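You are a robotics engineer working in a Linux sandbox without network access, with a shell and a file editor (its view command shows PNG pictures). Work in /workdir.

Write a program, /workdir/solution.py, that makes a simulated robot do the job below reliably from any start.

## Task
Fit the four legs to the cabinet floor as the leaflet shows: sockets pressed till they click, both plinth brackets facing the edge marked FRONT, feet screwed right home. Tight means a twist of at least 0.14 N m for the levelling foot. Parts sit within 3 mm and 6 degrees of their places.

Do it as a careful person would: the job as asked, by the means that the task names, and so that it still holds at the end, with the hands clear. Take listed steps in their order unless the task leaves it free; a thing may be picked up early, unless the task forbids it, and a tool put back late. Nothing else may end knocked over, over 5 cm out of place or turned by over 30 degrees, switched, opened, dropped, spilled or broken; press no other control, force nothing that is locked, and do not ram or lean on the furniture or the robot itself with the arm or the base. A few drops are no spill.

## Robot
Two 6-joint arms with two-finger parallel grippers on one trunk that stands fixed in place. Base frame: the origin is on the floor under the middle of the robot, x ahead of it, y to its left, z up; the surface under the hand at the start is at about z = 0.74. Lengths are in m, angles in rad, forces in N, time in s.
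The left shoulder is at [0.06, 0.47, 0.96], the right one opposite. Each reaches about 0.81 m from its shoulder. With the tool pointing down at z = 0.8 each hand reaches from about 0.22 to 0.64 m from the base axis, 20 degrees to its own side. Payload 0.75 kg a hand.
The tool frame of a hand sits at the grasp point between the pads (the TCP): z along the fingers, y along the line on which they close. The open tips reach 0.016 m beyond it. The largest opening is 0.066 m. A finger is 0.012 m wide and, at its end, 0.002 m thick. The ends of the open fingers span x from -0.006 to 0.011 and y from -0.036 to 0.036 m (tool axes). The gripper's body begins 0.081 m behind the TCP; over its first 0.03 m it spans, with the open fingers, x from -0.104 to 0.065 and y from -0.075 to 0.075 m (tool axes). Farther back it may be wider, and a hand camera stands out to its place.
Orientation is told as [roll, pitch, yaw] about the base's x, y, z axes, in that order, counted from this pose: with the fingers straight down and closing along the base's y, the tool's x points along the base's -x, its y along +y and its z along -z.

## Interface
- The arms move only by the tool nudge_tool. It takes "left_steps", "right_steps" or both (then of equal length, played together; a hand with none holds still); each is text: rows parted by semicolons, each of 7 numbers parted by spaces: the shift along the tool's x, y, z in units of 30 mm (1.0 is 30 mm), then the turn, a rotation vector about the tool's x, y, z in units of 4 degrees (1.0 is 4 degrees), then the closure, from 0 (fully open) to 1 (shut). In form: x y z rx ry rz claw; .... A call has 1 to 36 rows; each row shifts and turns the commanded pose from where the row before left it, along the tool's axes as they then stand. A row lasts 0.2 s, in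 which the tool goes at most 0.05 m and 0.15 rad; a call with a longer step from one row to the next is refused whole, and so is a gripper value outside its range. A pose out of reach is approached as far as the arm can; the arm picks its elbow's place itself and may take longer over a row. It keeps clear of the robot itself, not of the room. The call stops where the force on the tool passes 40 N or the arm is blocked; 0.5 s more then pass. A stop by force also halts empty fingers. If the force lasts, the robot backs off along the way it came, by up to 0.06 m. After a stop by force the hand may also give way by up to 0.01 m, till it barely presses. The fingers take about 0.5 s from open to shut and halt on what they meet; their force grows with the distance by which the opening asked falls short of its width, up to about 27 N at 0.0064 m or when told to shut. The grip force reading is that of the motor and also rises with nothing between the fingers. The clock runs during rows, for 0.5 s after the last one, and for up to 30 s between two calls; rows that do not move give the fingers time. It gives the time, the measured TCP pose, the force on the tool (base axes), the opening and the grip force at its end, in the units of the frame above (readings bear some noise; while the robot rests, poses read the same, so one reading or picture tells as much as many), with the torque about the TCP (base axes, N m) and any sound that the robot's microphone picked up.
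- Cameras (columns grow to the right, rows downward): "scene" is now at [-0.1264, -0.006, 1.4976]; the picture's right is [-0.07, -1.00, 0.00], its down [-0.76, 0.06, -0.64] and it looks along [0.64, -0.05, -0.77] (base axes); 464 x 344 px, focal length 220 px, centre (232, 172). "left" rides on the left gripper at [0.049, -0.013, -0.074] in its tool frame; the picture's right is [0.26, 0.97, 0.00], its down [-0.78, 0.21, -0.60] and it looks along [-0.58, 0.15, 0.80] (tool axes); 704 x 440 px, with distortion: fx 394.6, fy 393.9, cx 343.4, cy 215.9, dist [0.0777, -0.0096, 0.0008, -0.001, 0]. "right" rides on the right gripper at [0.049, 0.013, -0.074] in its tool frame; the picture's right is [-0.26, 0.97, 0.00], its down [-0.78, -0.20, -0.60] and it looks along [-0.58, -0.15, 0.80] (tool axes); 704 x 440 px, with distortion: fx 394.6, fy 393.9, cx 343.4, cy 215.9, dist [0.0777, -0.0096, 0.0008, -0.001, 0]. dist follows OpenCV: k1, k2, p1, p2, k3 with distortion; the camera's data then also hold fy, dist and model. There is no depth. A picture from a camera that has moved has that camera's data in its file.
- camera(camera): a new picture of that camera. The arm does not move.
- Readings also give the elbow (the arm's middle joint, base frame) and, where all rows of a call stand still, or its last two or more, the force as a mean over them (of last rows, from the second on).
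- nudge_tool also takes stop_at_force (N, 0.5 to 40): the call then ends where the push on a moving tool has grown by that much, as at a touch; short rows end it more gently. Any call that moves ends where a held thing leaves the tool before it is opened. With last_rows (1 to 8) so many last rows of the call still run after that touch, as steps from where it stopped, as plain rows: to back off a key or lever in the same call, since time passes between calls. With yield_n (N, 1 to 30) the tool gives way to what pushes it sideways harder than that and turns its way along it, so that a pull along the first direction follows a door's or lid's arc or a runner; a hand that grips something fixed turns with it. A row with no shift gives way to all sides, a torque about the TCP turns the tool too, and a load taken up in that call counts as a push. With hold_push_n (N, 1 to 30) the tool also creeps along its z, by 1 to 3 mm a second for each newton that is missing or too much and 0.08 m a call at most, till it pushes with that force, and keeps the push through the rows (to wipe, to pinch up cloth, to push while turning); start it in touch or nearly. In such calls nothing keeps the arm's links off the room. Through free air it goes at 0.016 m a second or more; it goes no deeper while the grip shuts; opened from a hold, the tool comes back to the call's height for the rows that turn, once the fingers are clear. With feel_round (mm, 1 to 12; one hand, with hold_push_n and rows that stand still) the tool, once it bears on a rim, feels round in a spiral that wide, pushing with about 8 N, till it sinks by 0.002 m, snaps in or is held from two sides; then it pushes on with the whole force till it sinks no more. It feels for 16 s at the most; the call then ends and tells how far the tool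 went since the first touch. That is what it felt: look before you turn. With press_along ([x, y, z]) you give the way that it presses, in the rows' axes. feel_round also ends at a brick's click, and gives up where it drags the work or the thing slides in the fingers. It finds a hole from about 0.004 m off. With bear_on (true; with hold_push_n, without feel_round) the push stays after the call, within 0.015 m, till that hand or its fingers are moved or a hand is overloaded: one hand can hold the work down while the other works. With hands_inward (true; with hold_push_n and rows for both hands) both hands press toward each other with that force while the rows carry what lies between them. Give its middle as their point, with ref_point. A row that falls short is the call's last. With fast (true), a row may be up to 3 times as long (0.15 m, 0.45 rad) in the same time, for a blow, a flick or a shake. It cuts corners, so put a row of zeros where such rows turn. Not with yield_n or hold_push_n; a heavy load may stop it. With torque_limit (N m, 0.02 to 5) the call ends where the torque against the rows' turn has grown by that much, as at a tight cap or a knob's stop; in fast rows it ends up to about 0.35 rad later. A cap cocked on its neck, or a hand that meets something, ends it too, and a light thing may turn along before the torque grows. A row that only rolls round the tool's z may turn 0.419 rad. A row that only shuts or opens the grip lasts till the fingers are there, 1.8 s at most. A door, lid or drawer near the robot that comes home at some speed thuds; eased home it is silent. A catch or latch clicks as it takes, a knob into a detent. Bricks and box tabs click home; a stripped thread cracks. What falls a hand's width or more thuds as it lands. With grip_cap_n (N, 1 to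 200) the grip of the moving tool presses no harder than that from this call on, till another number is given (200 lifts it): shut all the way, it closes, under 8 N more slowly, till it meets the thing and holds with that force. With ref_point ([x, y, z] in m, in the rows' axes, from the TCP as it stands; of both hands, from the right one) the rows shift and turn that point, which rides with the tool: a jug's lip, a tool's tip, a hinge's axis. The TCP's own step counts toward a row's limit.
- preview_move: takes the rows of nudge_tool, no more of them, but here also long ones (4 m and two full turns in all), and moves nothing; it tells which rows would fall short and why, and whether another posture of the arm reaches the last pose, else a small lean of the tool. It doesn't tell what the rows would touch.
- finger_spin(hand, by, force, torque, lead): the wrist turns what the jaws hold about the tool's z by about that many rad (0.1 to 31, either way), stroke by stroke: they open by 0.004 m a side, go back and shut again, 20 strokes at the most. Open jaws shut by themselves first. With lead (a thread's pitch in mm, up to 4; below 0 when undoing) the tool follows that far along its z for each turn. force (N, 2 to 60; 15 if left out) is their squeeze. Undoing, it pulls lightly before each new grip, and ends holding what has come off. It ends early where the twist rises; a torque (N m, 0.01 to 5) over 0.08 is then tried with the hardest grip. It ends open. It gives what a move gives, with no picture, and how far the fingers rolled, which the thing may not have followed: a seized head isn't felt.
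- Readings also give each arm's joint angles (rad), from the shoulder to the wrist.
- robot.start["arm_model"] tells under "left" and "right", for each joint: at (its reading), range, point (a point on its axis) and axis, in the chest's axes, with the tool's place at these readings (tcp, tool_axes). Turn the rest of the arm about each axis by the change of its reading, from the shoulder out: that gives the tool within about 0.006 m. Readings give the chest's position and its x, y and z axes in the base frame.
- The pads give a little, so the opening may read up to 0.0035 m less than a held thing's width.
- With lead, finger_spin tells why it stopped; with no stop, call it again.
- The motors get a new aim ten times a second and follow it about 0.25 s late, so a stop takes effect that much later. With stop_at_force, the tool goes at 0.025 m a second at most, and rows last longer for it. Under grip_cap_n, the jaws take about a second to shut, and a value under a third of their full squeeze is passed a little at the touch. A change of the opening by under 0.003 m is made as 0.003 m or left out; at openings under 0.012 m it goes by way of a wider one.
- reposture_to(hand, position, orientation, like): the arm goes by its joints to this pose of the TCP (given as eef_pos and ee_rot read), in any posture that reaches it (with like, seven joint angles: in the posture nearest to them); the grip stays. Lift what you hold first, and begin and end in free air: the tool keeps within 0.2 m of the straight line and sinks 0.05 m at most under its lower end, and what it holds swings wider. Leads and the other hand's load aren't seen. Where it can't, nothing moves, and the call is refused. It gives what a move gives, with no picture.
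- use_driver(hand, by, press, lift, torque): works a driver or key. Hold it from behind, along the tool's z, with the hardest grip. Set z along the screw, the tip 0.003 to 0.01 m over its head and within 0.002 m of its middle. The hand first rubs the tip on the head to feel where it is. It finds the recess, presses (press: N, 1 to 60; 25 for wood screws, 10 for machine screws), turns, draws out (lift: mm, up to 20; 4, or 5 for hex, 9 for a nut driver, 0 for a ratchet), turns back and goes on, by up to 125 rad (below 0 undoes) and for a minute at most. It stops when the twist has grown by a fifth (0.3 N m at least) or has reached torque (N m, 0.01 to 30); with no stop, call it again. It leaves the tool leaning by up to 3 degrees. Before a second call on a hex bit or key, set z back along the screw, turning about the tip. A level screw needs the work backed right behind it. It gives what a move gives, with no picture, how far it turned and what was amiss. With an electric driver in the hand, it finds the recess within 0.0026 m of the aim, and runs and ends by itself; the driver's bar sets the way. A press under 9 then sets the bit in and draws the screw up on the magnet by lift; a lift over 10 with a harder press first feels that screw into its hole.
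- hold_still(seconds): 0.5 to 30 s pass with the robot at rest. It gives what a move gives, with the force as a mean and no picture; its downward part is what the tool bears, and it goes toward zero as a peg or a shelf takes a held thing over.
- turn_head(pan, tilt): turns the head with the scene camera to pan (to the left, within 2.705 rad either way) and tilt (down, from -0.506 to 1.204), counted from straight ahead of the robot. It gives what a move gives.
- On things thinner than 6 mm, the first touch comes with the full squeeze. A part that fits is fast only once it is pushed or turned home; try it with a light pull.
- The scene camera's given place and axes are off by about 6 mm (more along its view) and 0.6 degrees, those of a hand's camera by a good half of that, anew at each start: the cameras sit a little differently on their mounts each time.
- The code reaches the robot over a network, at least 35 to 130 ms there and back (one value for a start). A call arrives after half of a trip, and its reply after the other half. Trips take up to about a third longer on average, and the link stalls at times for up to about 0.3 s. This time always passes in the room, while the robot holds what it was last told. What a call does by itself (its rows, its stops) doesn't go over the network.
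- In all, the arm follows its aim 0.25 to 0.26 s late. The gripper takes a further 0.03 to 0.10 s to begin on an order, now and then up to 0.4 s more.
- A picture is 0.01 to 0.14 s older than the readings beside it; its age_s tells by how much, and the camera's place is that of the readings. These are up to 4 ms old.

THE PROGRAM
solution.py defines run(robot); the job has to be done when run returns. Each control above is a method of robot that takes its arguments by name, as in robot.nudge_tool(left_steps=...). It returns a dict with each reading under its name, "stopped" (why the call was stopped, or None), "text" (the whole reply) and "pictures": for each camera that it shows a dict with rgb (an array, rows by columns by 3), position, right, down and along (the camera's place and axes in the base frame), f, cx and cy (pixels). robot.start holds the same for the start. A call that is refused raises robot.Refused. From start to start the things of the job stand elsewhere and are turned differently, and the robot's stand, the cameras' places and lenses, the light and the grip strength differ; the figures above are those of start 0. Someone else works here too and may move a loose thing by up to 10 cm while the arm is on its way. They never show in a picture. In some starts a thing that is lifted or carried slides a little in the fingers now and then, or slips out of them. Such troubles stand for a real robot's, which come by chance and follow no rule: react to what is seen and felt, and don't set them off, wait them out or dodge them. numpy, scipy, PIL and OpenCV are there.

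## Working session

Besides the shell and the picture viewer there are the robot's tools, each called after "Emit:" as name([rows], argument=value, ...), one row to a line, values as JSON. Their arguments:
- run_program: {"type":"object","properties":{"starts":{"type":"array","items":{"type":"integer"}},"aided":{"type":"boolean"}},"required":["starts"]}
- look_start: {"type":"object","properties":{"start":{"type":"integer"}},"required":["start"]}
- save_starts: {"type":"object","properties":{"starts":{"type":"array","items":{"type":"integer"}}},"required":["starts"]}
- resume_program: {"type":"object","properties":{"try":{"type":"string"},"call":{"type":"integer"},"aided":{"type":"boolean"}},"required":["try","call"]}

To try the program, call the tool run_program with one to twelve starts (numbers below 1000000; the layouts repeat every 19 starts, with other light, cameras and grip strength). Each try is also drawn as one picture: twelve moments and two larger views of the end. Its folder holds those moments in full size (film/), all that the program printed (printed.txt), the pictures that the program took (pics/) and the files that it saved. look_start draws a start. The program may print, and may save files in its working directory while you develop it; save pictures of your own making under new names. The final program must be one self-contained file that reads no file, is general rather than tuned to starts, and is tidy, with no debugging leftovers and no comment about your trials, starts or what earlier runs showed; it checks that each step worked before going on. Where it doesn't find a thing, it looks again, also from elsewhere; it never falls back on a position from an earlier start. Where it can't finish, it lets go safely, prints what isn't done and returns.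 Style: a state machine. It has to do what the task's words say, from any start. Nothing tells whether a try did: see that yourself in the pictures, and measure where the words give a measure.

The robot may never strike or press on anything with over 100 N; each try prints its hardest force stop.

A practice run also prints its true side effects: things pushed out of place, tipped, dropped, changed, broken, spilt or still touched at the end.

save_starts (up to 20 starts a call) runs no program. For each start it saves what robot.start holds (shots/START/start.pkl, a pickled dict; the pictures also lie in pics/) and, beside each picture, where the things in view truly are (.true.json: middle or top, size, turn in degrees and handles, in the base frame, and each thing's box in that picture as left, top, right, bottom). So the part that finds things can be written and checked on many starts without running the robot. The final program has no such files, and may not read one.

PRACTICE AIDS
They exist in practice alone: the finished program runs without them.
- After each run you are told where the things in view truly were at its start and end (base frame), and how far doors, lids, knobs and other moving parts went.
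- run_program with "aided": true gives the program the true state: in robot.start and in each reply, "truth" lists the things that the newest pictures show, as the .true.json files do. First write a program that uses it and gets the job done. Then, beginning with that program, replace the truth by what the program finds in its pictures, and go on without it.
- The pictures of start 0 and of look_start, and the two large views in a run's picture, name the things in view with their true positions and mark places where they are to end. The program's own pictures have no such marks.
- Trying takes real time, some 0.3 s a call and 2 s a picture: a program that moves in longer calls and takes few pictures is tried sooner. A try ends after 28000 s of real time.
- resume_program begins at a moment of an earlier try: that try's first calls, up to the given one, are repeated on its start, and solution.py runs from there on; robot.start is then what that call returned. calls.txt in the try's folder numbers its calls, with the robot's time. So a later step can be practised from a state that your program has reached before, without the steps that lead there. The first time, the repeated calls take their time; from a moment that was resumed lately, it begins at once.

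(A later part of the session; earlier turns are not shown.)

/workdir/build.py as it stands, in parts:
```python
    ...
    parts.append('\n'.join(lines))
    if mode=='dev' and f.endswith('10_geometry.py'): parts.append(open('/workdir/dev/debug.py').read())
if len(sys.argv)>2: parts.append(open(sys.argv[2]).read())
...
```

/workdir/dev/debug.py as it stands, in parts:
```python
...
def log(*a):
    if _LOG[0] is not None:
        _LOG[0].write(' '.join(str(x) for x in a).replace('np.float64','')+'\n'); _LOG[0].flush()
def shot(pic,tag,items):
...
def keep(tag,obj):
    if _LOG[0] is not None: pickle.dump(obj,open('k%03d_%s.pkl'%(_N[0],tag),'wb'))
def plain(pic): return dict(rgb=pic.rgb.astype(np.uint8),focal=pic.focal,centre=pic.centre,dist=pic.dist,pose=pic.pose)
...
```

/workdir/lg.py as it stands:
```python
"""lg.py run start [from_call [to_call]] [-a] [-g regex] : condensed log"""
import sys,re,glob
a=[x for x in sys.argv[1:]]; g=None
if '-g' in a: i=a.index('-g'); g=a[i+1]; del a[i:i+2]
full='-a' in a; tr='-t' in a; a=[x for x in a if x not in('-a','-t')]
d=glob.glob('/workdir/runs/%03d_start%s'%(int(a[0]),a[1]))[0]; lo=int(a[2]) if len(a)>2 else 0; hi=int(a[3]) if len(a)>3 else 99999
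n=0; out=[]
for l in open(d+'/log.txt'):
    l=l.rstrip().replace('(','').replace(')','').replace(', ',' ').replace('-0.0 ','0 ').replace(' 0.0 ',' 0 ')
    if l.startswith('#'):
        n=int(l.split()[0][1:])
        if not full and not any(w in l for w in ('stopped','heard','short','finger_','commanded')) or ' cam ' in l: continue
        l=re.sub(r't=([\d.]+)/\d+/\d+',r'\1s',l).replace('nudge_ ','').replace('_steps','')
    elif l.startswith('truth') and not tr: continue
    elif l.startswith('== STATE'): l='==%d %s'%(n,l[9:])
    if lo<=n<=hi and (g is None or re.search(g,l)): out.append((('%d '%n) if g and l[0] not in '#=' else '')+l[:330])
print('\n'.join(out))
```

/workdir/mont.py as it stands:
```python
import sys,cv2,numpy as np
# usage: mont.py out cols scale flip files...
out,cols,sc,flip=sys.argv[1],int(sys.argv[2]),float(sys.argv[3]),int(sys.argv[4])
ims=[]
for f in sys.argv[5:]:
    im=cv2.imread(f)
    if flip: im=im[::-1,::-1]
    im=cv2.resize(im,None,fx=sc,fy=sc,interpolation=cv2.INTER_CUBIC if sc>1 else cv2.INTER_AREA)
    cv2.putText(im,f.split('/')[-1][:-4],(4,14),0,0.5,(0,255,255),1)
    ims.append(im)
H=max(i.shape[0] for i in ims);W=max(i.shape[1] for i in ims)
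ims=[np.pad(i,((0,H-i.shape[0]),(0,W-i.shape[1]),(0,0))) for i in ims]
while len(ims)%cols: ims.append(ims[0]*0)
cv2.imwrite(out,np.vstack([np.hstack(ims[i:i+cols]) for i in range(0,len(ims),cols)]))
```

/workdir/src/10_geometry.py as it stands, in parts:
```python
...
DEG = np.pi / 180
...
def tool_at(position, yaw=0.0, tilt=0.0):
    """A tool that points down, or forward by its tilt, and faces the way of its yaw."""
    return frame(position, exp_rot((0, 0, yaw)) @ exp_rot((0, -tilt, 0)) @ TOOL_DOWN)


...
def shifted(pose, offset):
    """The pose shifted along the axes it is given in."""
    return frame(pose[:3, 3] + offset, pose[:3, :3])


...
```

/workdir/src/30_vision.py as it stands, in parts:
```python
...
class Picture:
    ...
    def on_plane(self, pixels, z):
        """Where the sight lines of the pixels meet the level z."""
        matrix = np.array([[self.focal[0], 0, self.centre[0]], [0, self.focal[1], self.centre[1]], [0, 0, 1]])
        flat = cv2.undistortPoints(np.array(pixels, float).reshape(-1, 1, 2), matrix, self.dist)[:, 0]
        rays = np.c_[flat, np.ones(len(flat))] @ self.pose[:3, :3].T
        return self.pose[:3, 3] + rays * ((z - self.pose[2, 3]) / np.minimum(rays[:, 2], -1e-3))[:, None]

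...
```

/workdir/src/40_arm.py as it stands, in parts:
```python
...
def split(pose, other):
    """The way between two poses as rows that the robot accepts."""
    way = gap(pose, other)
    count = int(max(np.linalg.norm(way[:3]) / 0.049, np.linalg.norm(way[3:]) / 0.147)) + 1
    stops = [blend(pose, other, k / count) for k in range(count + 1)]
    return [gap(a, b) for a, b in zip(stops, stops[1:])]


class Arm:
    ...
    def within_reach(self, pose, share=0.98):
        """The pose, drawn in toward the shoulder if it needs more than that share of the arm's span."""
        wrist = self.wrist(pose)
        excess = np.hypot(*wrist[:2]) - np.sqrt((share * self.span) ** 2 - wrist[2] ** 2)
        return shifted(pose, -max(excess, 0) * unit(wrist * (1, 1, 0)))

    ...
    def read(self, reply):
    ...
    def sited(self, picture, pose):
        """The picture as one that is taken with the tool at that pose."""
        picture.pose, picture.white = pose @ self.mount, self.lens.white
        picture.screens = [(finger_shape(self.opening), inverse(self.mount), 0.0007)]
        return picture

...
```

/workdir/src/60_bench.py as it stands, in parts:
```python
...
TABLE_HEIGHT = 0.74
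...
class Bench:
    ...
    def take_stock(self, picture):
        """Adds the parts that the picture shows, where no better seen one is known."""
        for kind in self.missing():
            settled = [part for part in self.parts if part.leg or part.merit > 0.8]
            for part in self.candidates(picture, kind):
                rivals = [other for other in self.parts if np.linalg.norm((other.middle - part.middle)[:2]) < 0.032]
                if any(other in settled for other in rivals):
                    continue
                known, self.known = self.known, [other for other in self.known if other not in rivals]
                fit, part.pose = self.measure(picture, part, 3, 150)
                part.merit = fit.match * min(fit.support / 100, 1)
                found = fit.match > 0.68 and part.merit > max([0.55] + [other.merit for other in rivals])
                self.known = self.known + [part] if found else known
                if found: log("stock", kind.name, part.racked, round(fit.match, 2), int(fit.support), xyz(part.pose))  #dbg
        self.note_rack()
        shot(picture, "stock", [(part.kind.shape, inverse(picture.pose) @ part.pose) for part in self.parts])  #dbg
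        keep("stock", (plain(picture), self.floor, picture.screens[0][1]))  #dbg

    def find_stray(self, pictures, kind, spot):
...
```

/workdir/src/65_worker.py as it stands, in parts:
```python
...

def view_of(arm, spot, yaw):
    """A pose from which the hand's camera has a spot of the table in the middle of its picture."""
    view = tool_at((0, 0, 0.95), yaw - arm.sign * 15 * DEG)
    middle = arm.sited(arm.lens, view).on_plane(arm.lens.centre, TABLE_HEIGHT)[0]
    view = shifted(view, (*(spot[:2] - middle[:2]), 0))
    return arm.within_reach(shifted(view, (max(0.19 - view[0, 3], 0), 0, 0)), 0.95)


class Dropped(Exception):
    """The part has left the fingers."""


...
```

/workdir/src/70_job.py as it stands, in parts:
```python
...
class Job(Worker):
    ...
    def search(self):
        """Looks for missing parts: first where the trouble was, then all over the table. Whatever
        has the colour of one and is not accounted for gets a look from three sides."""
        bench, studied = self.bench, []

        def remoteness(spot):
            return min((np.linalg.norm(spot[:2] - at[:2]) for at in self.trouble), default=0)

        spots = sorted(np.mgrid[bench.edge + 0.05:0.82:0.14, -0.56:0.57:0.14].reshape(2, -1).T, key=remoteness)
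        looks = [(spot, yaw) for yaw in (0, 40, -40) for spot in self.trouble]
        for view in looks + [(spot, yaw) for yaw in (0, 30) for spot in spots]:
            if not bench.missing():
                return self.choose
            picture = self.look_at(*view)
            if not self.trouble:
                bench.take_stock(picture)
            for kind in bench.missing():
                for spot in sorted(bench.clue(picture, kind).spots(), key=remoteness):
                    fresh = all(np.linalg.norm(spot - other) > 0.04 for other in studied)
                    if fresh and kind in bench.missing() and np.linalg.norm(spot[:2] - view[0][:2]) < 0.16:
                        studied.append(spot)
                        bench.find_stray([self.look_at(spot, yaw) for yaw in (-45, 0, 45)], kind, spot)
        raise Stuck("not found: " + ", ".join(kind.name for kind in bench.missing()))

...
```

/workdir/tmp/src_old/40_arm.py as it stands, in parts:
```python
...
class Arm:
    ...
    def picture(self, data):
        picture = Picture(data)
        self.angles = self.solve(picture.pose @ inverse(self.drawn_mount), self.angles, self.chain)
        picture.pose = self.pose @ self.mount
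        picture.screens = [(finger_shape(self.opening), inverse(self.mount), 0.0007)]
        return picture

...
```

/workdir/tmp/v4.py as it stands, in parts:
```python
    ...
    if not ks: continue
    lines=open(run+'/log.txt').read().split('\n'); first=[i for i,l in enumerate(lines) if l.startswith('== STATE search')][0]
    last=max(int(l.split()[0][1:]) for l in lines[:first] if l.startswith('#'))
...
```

View /workdir/tmp/m.png

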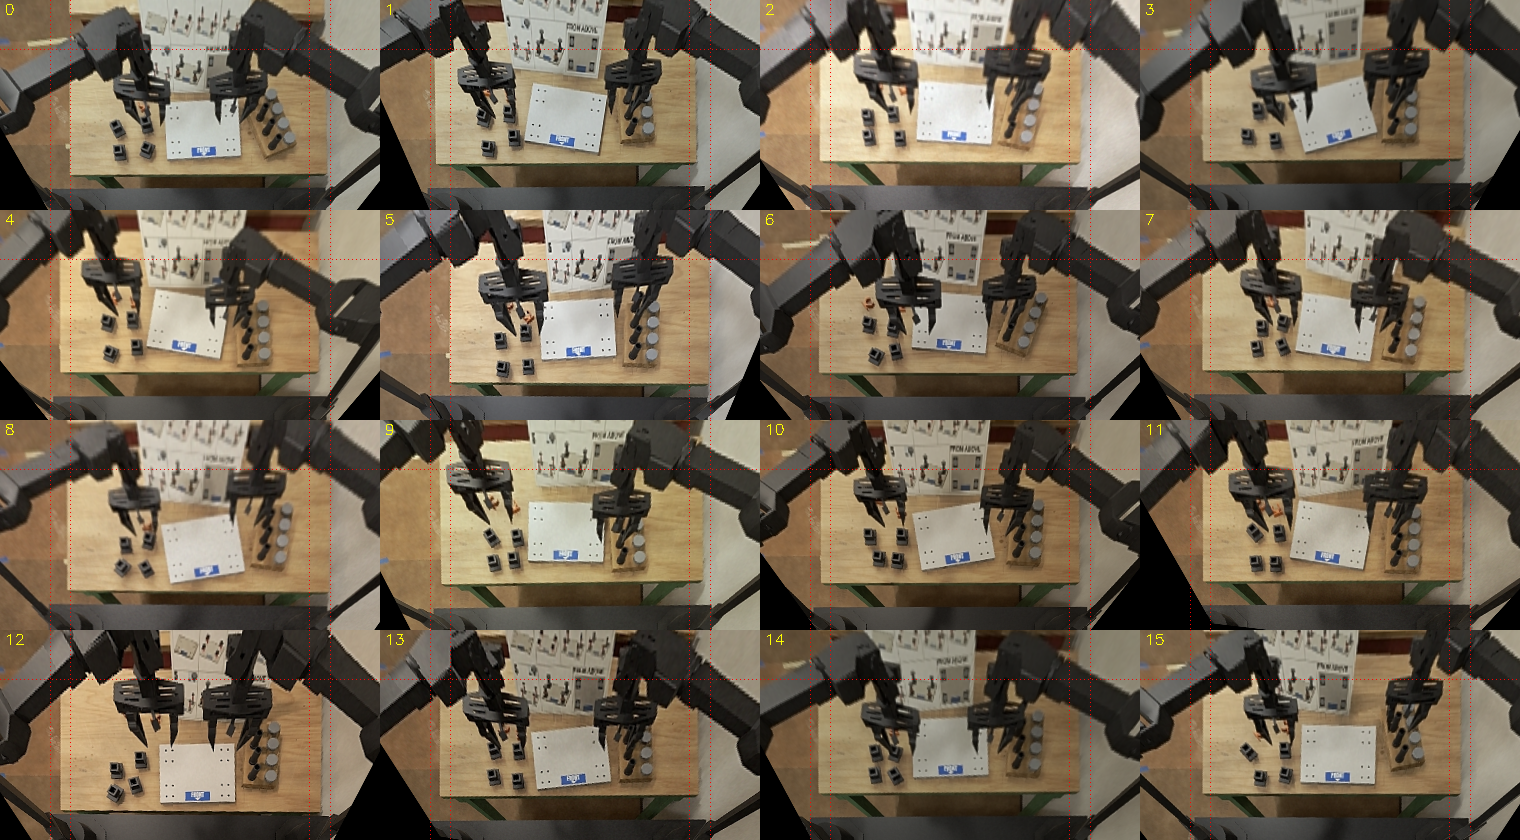

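```bash
cd /workdir && cat > dev/ed.py <<'EOF'
def sub(f,a,b,n=1):
    s=open(f).read(); assert s.count(a)>=1,(f,a); assert n==0 or s.count(a)==n,(f,a,s.count(a)); open(f,'w').write(s.replace(a,b))
def cut(f,a,b,new):
    s=open(f).read(); i=s.index(a); j=s.index(b,i) if b else len(s); open(f,'w').write(s[:i]+new+s[j:])
G='src/10_geometry.py'; M='src/22_models.py'; V='src/30_vision.py'; A='src/40_arm.py'; K='src/50_kinds.py'; P='src/55_planner.py'; S='src/58_strays.py'; B='src/60_bench.py'; W='src/65_worker.py'; J='src/70_job.py'; D='dev/debug.py'
EOF
python3 - <<'EOF'
exec(open('dev/ed.py').read())
cut(W,'def view_of(','class Dropped','''def view_of(arm, spot, yaw):
    """A pose from which the hand's camera has a spot of the table in the middle of its picture."""
    view = tool_at((0, 0, 0.93), yaw - arm.sign * 15 * DEG)
    middle = arm.sited(arm.lens, view).on_plane(arm.lens.centre, TABLE_HEIGHT + 0.025)[0]
    return arm.within_reach(shifted(view, (*np.clip(spot[:2] - middle[:2], (0.19, -0.48), (0.65, 0.48)), 0)), 0.95)


''')
sub(J,"-0.56:0.57:0.14]","-0.42:0.43:0.14]")
sub(B,"        keep(\"stock\", (plain(picture), self.floor, picture.screens[0][1]))  #dbg\n","        keep(\"stock\", (plain(picture), self.floor, picture.screens[0][1]))  #dbg\n")
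EOF
python3 build.py dev tmp/chaos.py
```

```text
dev 2342 lines
```

Emit:
run_program(starts=[39,40,41,43], aided=true)

```text
start 39: the program ran to its end; ended at 545 s after 337 calls; force stops 0; side effects: none; picture: runs/040_start39/film.png
truly, at the start (base frame, m): cabinet floor middle [0.549, 0.004, 0.749], turned -100.0 degrees; leg tube middle [0.469, -0.301, 0.788], turned -86.0 degrees; leg tube middle [0.543, -0.296, 0.788], turned -86.0 degrees; leg tube middle [0.618, -0.291, 0.788], turned -86.0 degrees; leg tube middle [0.693, -0.286, 0.788], turned -86.0 degrees; plinth bracket middle [0.669, 0.277, 0.748], turned -74.0 degrees; plinth bracket middle [0.694, 0.387, 0.748], turned -105.0 degrees; leg socket middle [0.454, 0.256, 0.76], turned -88.0 degrees; levelling foot middle [0.474, -0.385, 0.767], turned -86.0 degrees; leg socket middle [0.403, 0.38, 0.76], turned -98.0 degrees; levelling foot middle [0.549, -0.38, 0.767], turned -86.0 degrees; leg socket middle [0.567, 0.277, 0.76], turned -96.0 degrees; levelling foot middle [0.624, -0.375, 0.767], turned -86.0 degrees; leg socket middle [0.549, 0.399, 0.76], turned -107.0 degrees; levelling foot middle [0.699, -0.37, 0.767], turned -86.0 degrees; leg rack middle [0.584, -0.336, 0.754], turned -86.0 degrees
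truly, at the end (base frame, m): cabinet floor middle [0.423, 0.015, 0.749], turned -92.0 degrees; leg tube middle [0.44, -0.146, 0.778], turned -91.0 degrees; leg tube middle [0.334, -0.118, 0.806], turned -92.0 degrees; leg tube middle [0.504, -0.123, 0.806], turned -92.0 degrees; leg tube middle [0.606, -0.069, 0.759], turned 118.0 degrees; plinth bracket middle [0.669, 0.277, 0.748], turned -74.0 degrees; plinth bracket middle [0.694, 0.387, 0.748], turned -105.0 degrees; leg socket middle [0.342, 0.153, 0.768], turned -92.0 degrees; levelling foot middle [0.474, -0.385, 0.767], turned -86.0 degrees; leg socket middle [0.512, 0.147, 0.767], turned -92.0 degrees; levelling foot middle [0.549, -0.38, 0.767], turned -86.0 degrees; leg socket middle [0.334, -0.117, 0.767], turned -92.0 degrees; levelling foot middle [0.624, -0.375, 0.767], turned -86.0 degrees; leg socket middle [0.504, -0.123, 0.767], turned -92.0 degrees; levelling foot middle [0.699, -0.37, 0.767], turned -86.0 degrees; leg rack middle [0.584, -0.336, 0.754], turned -86.0 degrees
Setback: a socket slipped out
Setback: a socket slipped out
Setback: a tube slipped out
Setback: a tube needs another grip
Setback: a tube slipped out
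Stopping: no way to take a tube
Not done: tube of the front left leg, tube of the back left leg, bracket of the front left leg, bracket of the front right leg, foot of the front left leg, foot of the front right leg, foot of the back left leg, foot of the back right leg

start 40: the program ran to its end; ended at 1105 s after 669 calls; force stops 0; side effects: cl clip1 on the floor; picture: runs/040_start40/film.png
truly, at the start (base frame, m): cabinet floor middle [0.566, -0.025, 0.749], turned -93.0 degrees; leg tube middle [0.451, -0.276, 0.788], turned -102.0 degrees; leg tube middle [0.524, -0.292, 0.788], turned -102.0 degrees; leg tube middle [0.597, -0.307, 0.788], turned -102.0 degrees; leg tube middle [0.671, -0.323, 0.788], turned -102.0 degrees; plinth bracket middle [0.692, 0.235, 0.748], turned -66.0 degrees; plinth bracket middle [0.693, 0.36, 0.748], turned -122.0 degrees; leg socket middle [0.441, 0.245, 0.76], turned -86.0 degrees; levelling foot middle [0.433, -0.358, 0.767], turned -102.0 degrees; leg socket middle [0.443, 0.395, 0.76], turned -82.0 degrees; levelling foot middle [0.506, -0.374, 0.767], turned -102.0 degrees; leg socket middle [0.557, 0.279, 0.76], turned -84.0 degrees; levelling foot middle [0.58, -0.39, 0.767], turned -102.0 degrees; leg socket middle [0.541, 0.4, 0.76], turned -87.0 degrees; levelling foot middle [0.653, -0.405, 0.767], turned -102.0 degrees; leg rack middle [0.552, -0.341, 0.754], turned -102.0 degrees
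truly, at the end (base frame, m): cabinet floor middle [0.417, -0.014, 0.749], turned -90.0 degrees; leg tube middle [0.332, -0.149, 0.807], turned -90.0 degrees; leg tube middle [0.503, -0.148, 0.807], turned 90.0 degrees; leg tube middle [0.33, 0.12, 0.807], turned -90.0 degrees; leg tube middle [0.501, 0.122, 0.806], turned -90.0 degrees; plinth bracket middle [0.692, 0.235, 0.748], turned -66.0 degrees; leg socket middle [0.331, 0.12, 0.768], turned -90.0 degrees; levelling foot middle [0.433, -0.358, 0.767], turned -102.0 degrees; leg socket middle [0.501, 0.122, 0.767], turned -90.0 degrees; levelling foot middle [0.506, -0.374, 0.767], turned -102.0 degrees; leg socket middle [0.332, -0.149, 0.768], turned -90.0 degrees; levelling foot middle [0.58, -0.39, 0.767], turned -102.0 degrees; leg socket middle [0.502, -0.148, 0.768], turned -90.0 degrees; levelling foot middle [0.653, -0.405, 0.767], turned -102.0 degrees; leg rack middle [0.552, -0.341, 0.754], turned -102.0 degrees
Setback: a socket slipped out
Setback: a socket needs another grip
Setback: a socket slipped out
Setback: a tube slipped out
Setback: a tube slipped out
Setback: a bracket did not enter its seat
Setback: a bracket slipped out
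Stopping: not found: bracket
Not done: bracket of the front left leg, bracket of the front right leg, foot of the front left leg, foot of the front right leg, foot of the back left leg, foot of the back right leg

start 41: the program ran to its end; ended at 1797 s after 944 calls; force stops 0; side effects: none; picture: runs/040_start41/film.png
truly, at the start (base frame, m): cabinet floor middle [0.55, -0.008, 0.749], turned -75.0 degrees; leg tube middle [0.453, -0.284, 0.788], turned -91.0 degrees; leg tube middle [0.528, -0.285, 0.788], turned -91.0 degrees; leg tube middle [0.603, -0.287, 0.788], turned -91.0 degrees; leg tube middle [0.678, -0.288, 0.788], turned -91.0 degrees; plinth bracket middle [0.687, 0.281, 0.748], turned -58.0 degrees; plinth bracket middle [0.7, 0.374, 0.748], turned -141.0 degrees; leg socket middle [0.426, 0.277, 0.76], turned -84.0 degrees; levelling foot middle [0.452, -0.368, 0.767], turned -91.0 degrees; leg socket middle [0.448, 0.412, 0.76], turned -95.0 degrees; levelling foot middle [0.527, -0.369, 0.767], turned -91.0 degrees; leg socket middle [0.576, 0.258, 0.76], turned -96.0 degrees; levelling foot middle [0.602, -0.371, 0.767], turned -91.0 degrees; leg socket middle [0.572, 0.359, 0.76], turned -86.0 degrees; levelling foot middle [0.677, -0.372, 0.767], turned -91.0 degrees
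truly, at the end (base frame, m): cabinet floor middle [0.541, -0.008, 0.749], turned -79.0 degrees; leg tube middle [0.484, -0.157, 0.806], turned -78.0 degrees; leg tube middle [0.65, -0.124, 0.807], turned -81.0 degrees; leg tube middle [0.433, 0.109, 0.807], turned -79.0 degrees; leg tube middle [0.599, 0.141, 0.807], turned 11.0 degrees; plinth bracket middle [0.475, -0.158, 0.806], turned 99.0 degrees; plinth bracket middle [0.424, 0.107, 0.806], turned -79.0 degrees; leg socket middle [0.483, -0.157, 0.767], turned -79.0 degrees; levelling foot middle [0.65, -0.124, 0.842], turned -50.0 degrees; leg socket middle [0.65, -0.124, 0.768], turned -79.0 degrees; levelling foot middle [0.597, -0.222, 0.761], turned 47.0 degrees; leg socket middle [0.432, 0.109, 0.768], turned -79.0 degrees; levelling foot middle [0.599, 0.141, 0.842], turned -130.0 degrees; leg socket middle [0.599, 0.141, 0.768], turned -79.0 degrees; levelling foot middle [0.484, -0.157, 0.842], turned -78.0 degrees; leg rack middle [0.565, -0.328, 0.754], turned -91.0 degrees
Setback: a socket slipped out
Setback: a socket is not where it was
Setback: a socket slipped out
Setback: a tube slipped out
Setback: a tube did not enter its seat
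Setback: a tube slipped out
Setback: a bracket slipped out
Setback: a foot slipped out
Setback: a foot slipped out
Setback: a foot needs another grip
Stopping: no way to take a foot
Not done: foot of the front left leg

start 43: the program ran to its end; ended at 560 s after 352 calls; force stops 0; side effects: none; picture: runs/040_start43/film.png
truly, at the start (base frame, m): cabinet floor middle [0.545, -0.039, 0.749], turned -87.0 degrees; leg tube middle [0.405, -0.304, 0.788], turned -92.0 degrees; leg tube middle [0.48, -0.307, 0.788], turned -92.0 degrees; leg tube middle [0.555, -0.31, 0.788], turned -92.0 degrees; leg tube middle [0.63, -0.313, 0.788], turned -92.0 degrees; plinth bracket middle [0.612, 0.207, 0.748], turned -49.0 degrees; plinth bracket middle [0.666, 0.305, 0.748], turned -119.0 degrees; leg socket middle [0.36, 0.201, 0.76], turned -86.0 degrees; levelling foot middle [0.401, -0.388, 0.767], turned -92.0 degrees; leg socket middle [0.348, 0.324, 0.76], turned -99.0 degrees; levelling foot middle [0.476, -0.391, 0.767], turned -92.0 degrees; leg socket middle [0.523, 0.213, 0.76], turned -89.0 degrees; levelling foot middle [0.551, -0.394, 0.767], turned -92.0 degrees; leg socket middle [0.484, 0.336, 0.76], turned -85.0 degrees; levelling foot middle [0.626, -0.397, 0.767], turned -92.0 degrees; leg rack middle [0.516, -0.35, 0.754], turned -92.0 degrees
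truly, at the end (base frame, m): cabinet floor middle [0.418, -0.031, 0.749], turned -83.0 degrees; leg tube middle [0.355, -0.254, 0.764], turned 97.0 degrees; leg tube middle [0.35, -0.175, 0.806], turned -83.0 degrees; leg tube middle [0.672, -0.234, 0.759], turned -38.0 degrees; leg tube middle [0.518, -0.155, 0.807], turned -83.0 degrees; plinth bracket middle [0.612, 0.207, 0.748], turned -49.0 degrees; plinth bracket middle [0.666, 0.305, 0.748], turned -119.0 degrees; leg socket middle [0.35, -0.175, 0.767], turned -83.0 degrees; levelling foot middle [0.401, -0.388, 0.767], turned -92.0 degrees; leg socket middle [0.486, 0.114, 0.767], turned -83.0 degrees; levelling foot middle [0.476, -0.391, 0.767], turned -92.0 degrees; leg socket middle [0.317, 0.093, 0.768], turned -83.0 degrees; levelling foot middle [0.551, -0.394, 0.767], turned -92.0 degrees; leg socket middle [0.519, -0.154, 0.768], turned 97.0 degrees; levelling foot middle [0.626, -0.397, 0.767], turned -92.0 degrees; leg rack middle [0.516, -0.35, 0.754], turned -92.0 degrees
Setback: a socket slipped out
Setback: a socket slipped out
Setback: a tube slipped out
Setback: a tube slipped out
Setback: a tube needs another grip
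Stopping: no way to take a tube
Not done: tube of the front left leg, tube of the back left leg, bracket of the front left leg, bracket of the front right leg, foot of the front left leg, foot of the front right leg, foot of the back left leg, foot of the back right leg
```

```bash
cd /workdir && cat > dev/strays.py <<'EOF'
"""strays.py run : what the stray searches found, against the truth"""
import sys,glob,re,numpy as np
for d in sorted(glob.glob('/workdir/runs/%03d_start*'%int(sys.argv[1]))):
    if len(sys.argv)>2 and not d.endswith('start'+sys.argv[2]): continue
    print('--',d[-8:]); n=0; L=[l.rstrip().replace('np.float64','').replace('(','').replace(')','') for l in open(d+'/log.txt')]; k=0
    for i,l in enumerate(L):
        if l.startswith('#'): n=int(l.split()[0][1:]); k=0
        if l.startswith('stray'):
            k+=1
            if k==1:
                tr=next((x for x in L[i:] if x.startswith('truth')),'truth []'); p=np.array(eval(l[l.rindex('['):]))
                v=[x for x in eval(tr[6:]) if not isinstance(x,str)]; v=np.array(v).reshape(-1,5)
                t=v[np.linalg.norm(v[:,:3]-p[:3],axis=1).argmin()].tolist() if len(v) else None
                print(n,l[6:].replace(', ',' '),'| next',L[i+1].split()[2] if L[i+1].startswith('stray') else '','| true',t)
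        elif re.match('SETBACK|CHAOS',l) and 'slipped' not in l or l.startswith('chosen') and float(l.split()[3])>12: print('  ',n,l[:110].replace(', ',' '))
EOF
python3 dev/strays.py 40
```

```text
-- _start39
   81 CHAOS dropped socket 9 [0.539 0.2099 0.8534 -17.4 164.6]
91 socket 1.17 [0.85 0.75 0.69] 0.81 [0.6015 0.2883 0.7471 -16.9 0.3] | next 1.17 | true [0.596, 0.293, 0.76, -16.0, 0.0]
   102 CHAOS dropped socket 5 [0.4456 -0.0155 0.8125 -47.9 165.1]
115 socket 1.27 [0.89 0.76 0.71] 0.96 [0.4242 0.0182 0.766 126.0 0.6] | next 1.26 | true [0.421, 0.022, 0.778, -54.0, 0.0]
   249 CHAOS dropped tube 2 [0.3726 -0.1381 0.8821 -147.3 179.3]
259 tube 1.08 [0.89 0.76 0.65] 0.62 [0.426 -0.1455 0.7693 29.2 86.2] | next 1.08 | true [0.441, -0.145, 0.778, -1.0, 87.0]
   259 chosen tube right 28.3 [0.426 -0.1455 0.7693 -3.2 86.2] tilt 99 tool 13
   261 SETBACK a tube needs another grip
   326 CHAOS dropped tube 9 [0.5816 -0.1481 0.9474 26.3 149.9]
336 tube 1.21 [0.85 0.78 0.83] 0.77 [0.612 -0.092 0.7558 96.4 94.6] | next 1.21 | true [0.606, -0.069, 0.759, 208.0, 94.0]
   336 chosen tube left inf [0.4231 -0.1493 0.7746 17.6 87.4] tilt 0 tool 87
-- _start40
   56 CHAOS dropped socket 5 [0.4682 0.1479 0.8155 8.4 179.4]
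66 socket 1.26 [0.7  0.83 0.85] 0.93 [0.4556 0.2448 0.7484 -161.7 0.5] | next 1.26 | true [0.454, 0.238, 0.76, 18.0, 0.0]
   114 SETBACK a socket needs another grip
   126 CHAOS dropped socket 6 [0.473 -0.1439 0.82 92.0 164.7]
136 socket 1.35 [0.96 0.92 0.79] 0.93 [0.4799 -0.1469 0.7625 -2.3 0.1] | next 1.35 | true [0.474, -0.155, 0.777, -3.0, 0.0]
   302 CHAOS dropped tube 9 [0.4946 -0.2256 0.8807 53.0 173.1]
312 tube 1.2 [0.79 0.83 0.81] 0.78 [0.4538 -0.2694 0.7769 -149.1 85.9] | next 1.2 | true [0.429, -0.279, 0.784, 8.0, 85.0]
   312 chosen tube right 22.3 [0.4538 -0.2694 0.7769 -174.0 85.9] tilt 64 tool 22
   343 CHAOS dropped tube 7 [0.4808 -0.1711 0.8805 71.2 173.8]
353 tube 1.2 [0.69 0.72 0.82] 0.91 [0.4833 -0.2097 0.7652 -0.6 59.9] | next 1.19 | true [0.481, -0.233, 0.78, -15.0, 59.0]
   522 SETBACK a bracket did not enter its seat
   524 CHAOS dropped bracket 2 [0.3303 0.1246 0.8948 -0.1 159.2]
-- _start41
   51 CHAOS dropped socket 5 [0.4367 0.1681 0.8155 -6.8 179.9]
61 socket 1.02 [0.85 0.62 0.72] 0.59 [0.4502 0.1831 0.7663 67.6 177.2] | next 1.01 | true [0.448, 0.183, 0.76, 173.0, 180.0]
   61 chosen socket left 32.4 [0.4502 0.1831 0.7702 0.0 180.0] tilt 163 tool 17
   63 SETBACK a socket is not where it was
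71 socket 1.18 [0.81 0.77 0.83] 0.76 [0.4602 0.2626 0.7668 69.5 177.6] | next 0.79 | true [0.459, 0.263, 0.76, 172.0, 180.0]
   71 chosen socket left 32.4 [0.4602 0.2626 0.7702 0.0 180.0] tilt 163 tool 17
   88 chosen socket right 22.4 [0.4782 0.0062 0.792 -89.9 125.6] tilt 79 tool 47
   147 CHAOS dropped socket 8 [0.462 0.0855 0.8143 144.8 179.8]
157 socket 1.31 [0.87 0.88 0.77] 0.94 [0.5095 0.143 0.7644 17.1 0.8] | next 1.31 | true [0.505, 0.142, 0.778, 17.0, 0.0]
   286 CHAOS dropped tube 5 [0.3966 -0.2073 0.8792 -75.9 179.7]
296 tube 1.14 [0.86 0.74 0.71] 0.75 [0.4432 -0.269 0.7878 101.7 0.9] | next  | true [0.441, -0.27, 0.81, -2.0, 0.0]
   322 SETBACK a tube did not enter its seat
   328 CHAOS dropped tube 6 [0.4282 -0.1141 0.8483 69.1 156.2]
338 tube 1.21 [0.97 0.69 0.85] 0.74 [0.4169 -0.1619 0.7773 -59.3 0.7] | next  | true [0.414, -0.163, 0.8, 29.0, 0.0]
   514 chosen bracket left 12.1 [0.6969 0.2826 0.7402 31.5 0.0] tilt 29 tool 29
   524 CHAOS dropped bracket 8 [0.5727 0.1876 0.8892 -85.5 152.8]
534 bracket 1.18 [0.86 0.85 0.8 ] 0.69 [0.6477 0.2885 0.7388 -13.8 0.5] | next 1.18 | true [0.636, 0.291, 0.748, 167.0, 180.0]
   662 CHAOS dropped foot 9 [0.4371 -0.2324 0.916 34.8 171.1]
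672 foot 1.0 [0.8  0.8  0.64] 0.5 [0.5949 -0.2253 0.758 -49.0 178.6] | next  | true [0.597, -0.222, 0.761, 137.0, 180.0]
   699 CHAOS dropped foot 7 [0.4327 0.1056 0.8924 -64.1 171.3]
709 foot 0.97 [0.71 0.69 0.73] 0.52 [0.4389 0.1322 0.7848 156.0 170.9] | next  | true [0.442, 0.139, 0.782, 88.0, 172.0]
   709 chosen foot left 42.5 [0.4389 0.1322 0.7848 -13.1 170.9] tilt 169 tool 2
   726 chosen foot left 34.4 [0.4558 0.033 0.7727 -166.0 180.0] tilt 134 tool 46
   748 chosen foot right 13.5 [0.3864 -0.0281 0.7805 -120.9 60.0] tilt 44 tool 16
   862 chosen foot right 45.5 [0.5949 -0.2253 0.7547 0.0 180.0] tilt 180 tool 0
   865 SETBACK a foot needs another grip
   943 chosen foot left inf [0.5982 -0.2202 0.7581 157.8 174.7] tilt 0 tool 175
-- _start43
   54 CHAOS dropped socket 6 [0.4619 0.0904 0.821 -129.4 179.3]
64 socket 1.32 [0.86 0.92 0.84] 0.89 [0.4603 0.0831 0.766 -177.2 0.8] | next 1.32 | true [0.458, 0.085, 0.778, 3.0, 0.0]
   120 CHAOS dropped socket 8 [0.4344 -0.1106 0.8239 15.2 172.0]
130 socket 1.3 [0.95 0.89 0.84] 0.83 [0.4355 -0.0648 0.7655 28.7 0.5] | next 1.3 | true [0.434, -0.064, 0.778, 29.0, 0.0]
   268 CHAOS dropped tube 6 [0.3538 -0.1748 0.8859 13.8 179.6]
278 tube 1.02 [0.73 0.63 0.46] 0.83 [0.3576 -0.2384 0.7644 -100.0 102.1] | next 1.02 | true [0.355, -0.254, 0.764, 187.0, 101.0]
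   314 CHAOS dropped tube 6 [0.5046 -0.2607 0.873 46.5 171.6]
324 tube 1.2 [0.82 0.86 0.86] 0.72 [0.6625 -0.2496 0.7542 32.2 94.1] | next 1.2 | true [0.672, -0.234, 0.759, 52.0, 94.0]
   349 chosen tube right 34.1 [0.6625 -0.2496 0.7542 50.2 94.1] tilt 127 tool 33
   351 SETBACK a tube needs another grip
   351 chosen tube left inf [0.3576 -0.2384 0.7644 -97.9 102.1] tilt 0 tool 102
```

```bash
cd /workdir && python3 lg.py 40 40 495 526 | cut -c1-200; python3 mont.py tmp/m.png 3 0.62 0 runs/040_start39/v259_stray1.jpg runs/040_start39/v336_stray1.jpg runs/040_start41/v672_stray1.jpg runs/040_start43/v278_stray1.jpg runs/040_start43/v324_stray1.jpg $(ls runs/040_start40/v5[01]*held*.jpg | tail -1)
```

```text
side tube 0.94 198 [2.1 -0.4 -2.5 -0.2 0.9 -0.0]
==496 choose tube left 1 1
chosen bracket left 6.0 [0.6998 0.3633 0.7406 -31.6 0.0] tilt 22 tool 22
==496 pick bracket left 1 1
confirm bracket 0.79 129 [-0.5 -1.0 0 0.0 0 0.3]
line_up 0 [-0.8 -0.  -0.4] 0.17
line_up 1 [ 1.3 -0.3  0.2] 0.12
close_on [-1.3 0.4 0.3 -0.1 0 0.1] 0.042
held bracket 0.69 90 [1.5 0.1 -0.7 0.2 -1.7 0.7] 0.0395
held bracket 0.69 90 [1.5 0.1 -0.7 0.2 -1.7 0.7] 0.0395
==504 carry bracket left 1 1
place 2.6 -1 1 [-0.085 0.135 0.04 0 0.0] tool 20
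lookout [10.0 0.04]
held bracket 0.62 80 [0 0 -0.1 -0.2 0.3 -0.8] 0.0395
held bracket 0.62 80 [0 0 -0.2 -0.2 0.3 -0.8] 0.0395
sight left 1.0 159 [-0.1 0.5 0 0 0.0 0.0]
==507 insert bracket left -1 1
line_up 0 [-0.4  1.1 -0.8] 0.59
line_up 1 [ 1.2 -2.   1.4] 0.37
line_up 2 [ 1.  -1.6  0.8] 0.52
line_up 3 [-0.3 -1.4  0.9] 0.42
line_up 4 [-0.3  1.1 -1.5] 0.45
line_up 5 [-0.7  0.7 -1.8] 0.43
line_up 6 [-0.4 -0.6 -1.6] 0.29
height [-1.8 -0.5 -0.4 0 0.3 -0.0] [ 0.5 -0.5  0.1] 2
height [-1.8 -1.0 -0.4 0 0.4 0.1] [ 0.9 -2.1  1.4] 2
height [-2.2 -0.1 -0.5 -0.1 0.3 -0.4] [ 1.5 -1.8  2.7] 2
height [-3.3 0.2 -0.3 -0.3 0.3 0.2] [ 0.5 -1.4  1. ] 2
height [-3.2 0.4 -0.3 -0.2 0.3 0.3] [ 0.7 -2.8  2.7] 2
height [-2.9 1.3 -0.6 -0.4 0.4 0.0] [ 2.3 -1.9  3.2] 2
height [-2.8 0.3 -0.3 -0.3 0.4 0.1] [ 0.7 -1.   2.2] 2
SETBACK a bracket did not enter its seat
==523 carry bracket left -1 1
place 2.7 -1 1 [-0.085 0.135 0.04 0 0.0] tool 21
lookout [10.2 0.04]
#524 843.8s left=2 [0.3263 0.1206 0.8952] [-0.1 -0.5 -1.8] 0.0655 heard: thud thud
CHAOS dropped bracket 2 [0.3303 0.1246 0.8948 -0.1 159.2]
==525 recover bracket left -1 1
SETBACK a bracket slipped out
==526 search bracket left -1 1
```

View /workdir/tmp/m.png

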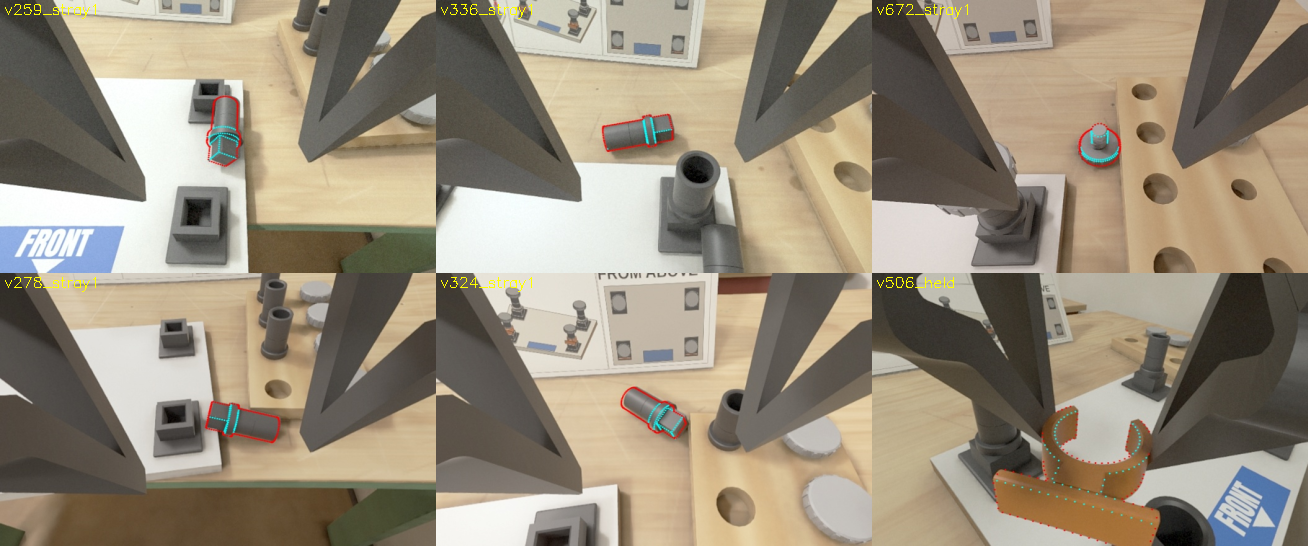

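```bash
cd /workdir && cat > dev/seeks.py <<'EOF'
import sys,glob,re,collections
res=collections.defaultdict(list)
for r in sys.argv[1:]:
  for d in sorted(glob.glob('/workdir/runs/%03d_start*'%int(r))):
    blocks=open(d+'/log.txt').read().split('== STATE ')
    for b in blocks:
        if b.startswith('insert'):
            kind=b.split()[1]; hs=[eval(re.match(r'height (\[.*?\])',l).group(1)) for l in b.split('\n') if l.startswith('height')]
            if 'did not enter' in b: res[kind].append('X'); continue
            lim={'socket':-3.3,'tube':-7.2,'bracket':-8,'foot':-4.8}[kind]
            n=next((i+1 for i,h in enumerate(hs) if h[2]<lim),0); res[kind].append(str(n))
for k,v in res.items(): print(k,dict(sorted(collections.Counter(v).items())))
EOF
python3 dev/seeks.py 37 38 39 40; grep -h '^held bracket' runs/03[89]*/log.txt runs/040*/log.txt | awk '{print $3}' | sort | tr '\n' ' '
```

```text
socket {'0': 2, '1': 44, '2': 35, '3': 3, '4': 2, '5': 1, '6': 2, 'X': 1}
tube {'0': 1, '1': 7, '2': 54, '3': 11, '6': 2, 'X': 11}
bracket {'1': 5, '2': 23, '3': 4, 'X': 1}
foot {'1': 52, '2': 9, '3': 2}
0.56 0.56 0.58 0.62 0.62 0.62 0.62 0.63 0.63 0.64 0.64 0.65 0.65 0.65 0.66 0.68 0.68 0.68 0.68 0.68 0.68 0.68 0.68 0.68 0.68 0.68 0.69 0.69 0.69 0.69 0.69 0.69 0.69 0.69 0.69 0.69 0.7 0.7 0.7 0.71 0.71 0.71 0.71 0.72 0.72 0.72 0.72 0.72 0.73 0.74 0.74 0.74 0.77 0.77 0.79 0.79 0.8 0.8 0.81 0.82 0.84 0.87 0.87 
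```

```bash
cd /workdir && python3 dev/seeks.py 38 39 40; grep -l 'tube did not enter' runs/03[7-9]*/log.txt runs/040*/log.txt | tr '\n' ' '; python3 - <<'EOF'
import cv2,glob,numpy as np,re
fs=[]
for d in ['040_start40','040_start41','038_start27','038_start53']:
    n=0;L=[]
    for l in open('runs/%s/log.txt'%d):
        if l.startswith('#'): n=int(l.split()[0][1:])
        if l.startswith('held bracket'): L.append((n,l.split()[2]))
    fs.append(('runs/%s/v%03d_held.jpg'%(d,L[2][0] if d=='040_start40' else L[-1][0]),L[2][1] if d=='040_start40' else L[-1][1]))
ims=[]
for f,m in fs:
    im=cv2.imread(f)[150:440,170:560]; im=cv2.resize(im,None,fx=1.8,fy=1.8,interpolation=cv2.INTER_CUBIC); cv2.putText(im,f[5:]+' '+m,(4,14),0,0.5,(0,255,255),1); ims.append(im)
cv2.imwrite('tmp/m.png',np.vstack([np.hstack(ims[:2]),np.hstack(ims[2:])]))
EOF
```

```text
socket {'0': 1, '1': 22, '2': 16, '3': 2, '4': 1, '6': 1, 'X': 1}
tube {'1': 4, '2': 22, '3': 6, 'X': 2}
bracket {'1': 2, '2': 8, '3': 2, 'X': 1}
foot {'1': 20, '2': 3}
runs/037_start26/log.txt runs/037_start29/log.txt runs/038_start27/log.txt runs/040_start41/log.txt 
```

View /workdir/tmp/m.png

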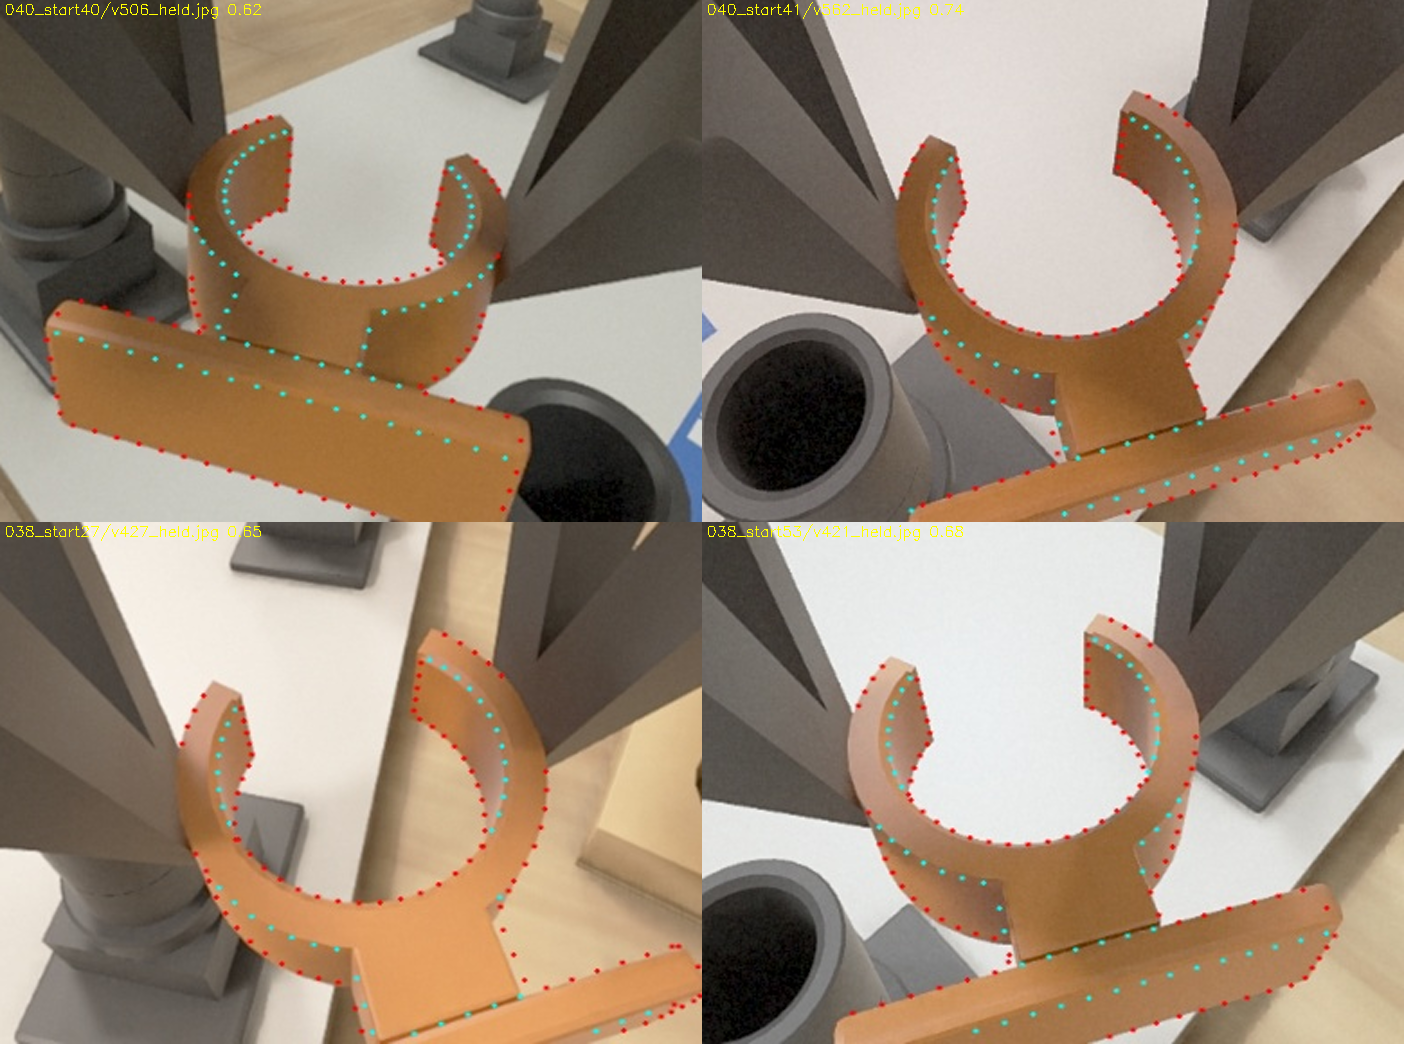

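```bash
cd /workdir && python3 - <<'EOF'
import glob,re,numpy as np
for d in sorted(glob.glob('runs/03[7-9]_*')+glob.glob('runs/040_*')):
    if d.endswith(('037_start26','037_start29')): continue
    for b in open(d+'/log.txt').read().split('== STATE '):
        if b.startswith('insert'):
            kind=b.split()[1]; hs=[eval(re.match(r'height (\[.*?\])',l).group(1)) for l in b.split('\n') if l.startswith('height')]
            lim={'socket':-3.3,'tube':-7.2,'bracket':-8,'foot':-4.8}[kind]
            n=next((i+1 for i,h in enumerate(hs) if h[2]<lim),8 if 'did not enter' in b else 0)
            if n>=4: print(d[5:],b.split('\n')[0][7:],re.search('#(\d+)',b).group(1),'X' if n==8 else n,' | '.join('%g %g %g'%tuple(h[:3]) for h in hs[:n]))
EOF
```

```text
037_start25 socket right (-1, -1) 100 6 -1.4 0.3 -0.9 | -3.8 0.1 -0.8 | -4.3 -1 -1.1 | -4.6 -0.6 -1.1 | -3.2 -2.1 -1.2 | -3.9 -2.5 -6.3
037_start30 tube right (-1, -1) 239 6 -1.1 0.4 -1.5 | -0.9 0.1 -3.6 | -0.1 0.9 -3.7 | 0.3 1.8 -4.5 | 1.3 2.4 -4.9 | -2 -0.6 -8.9
037_start32 socket right (1, -1) 206 5 -0.2 -0.2 -1.8 | -0.3 0.5 -1.8 | -0.1 0.3 -2 | 0.5 1.2 -1.9 | -1 -1.5 -7.8
038_start27 tube left (1, 1) 324 X -0 1.3 -1.5 | -0.3 0.3 -1.5 | -0.3 -0.3 -1.7 | 0.6 -0.5 -2.2 | 0.7 -0.7 -2.5 | 2.6 -0.5 -2.2 | -1.6 -2.4 -2.5
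038_start38 socket left (1, 1) 152 4 -0.8 1.4 -1.3 | -1 0.5 -1.2 | -0.9 0.2 -1.3 | -2 2.8 -6.3
038_start53 socket right (1, -1) 195 6 -2 0.2 -0.8 | -3.2 -0.5 -0.9 | -3.1 -0.2 -1 | -2.8 0.3 -1.1 | -2.7 -0.8 -1.1 | -4 -2.7 -6.4
039_start40 socket right (-1, -1) 156 X 1.9 -1.5 0.2 | 0.9 -2.1 0.3 | 1.6 -1.7 0.1 | 0.7 -3 -0.5 | -0.1 -3.4 -0.7 | -2 -1.7 -1.6 | -1.5 -2 -2.1
040_start40 bracket left (-1, 1) 508 X -1.8 -0.5 -0.4 | -1.8 -1 -0.4 | -2.2 -0.1 -0.5 | -3.3 0.2 -0.3 | -3.2 0.4 -0.3 | -2.9 1.3 -0.6 | -2.8 0.3 -0.3
040_start41 tube right (-1, -1) 311 X -0.7 -0.5 -1.4 | -1.4 -0.9 -1.5 | -1.1 -0.8 -1.6 | 0.8 0.5 -1.7 | 0.7 -1.4 -1.5 | -0.3 0.3 -2.4 | 2.2 -2.6 -3.1<stdin>:9: SyntaxWarning: invalid escape sequence '\d'
```

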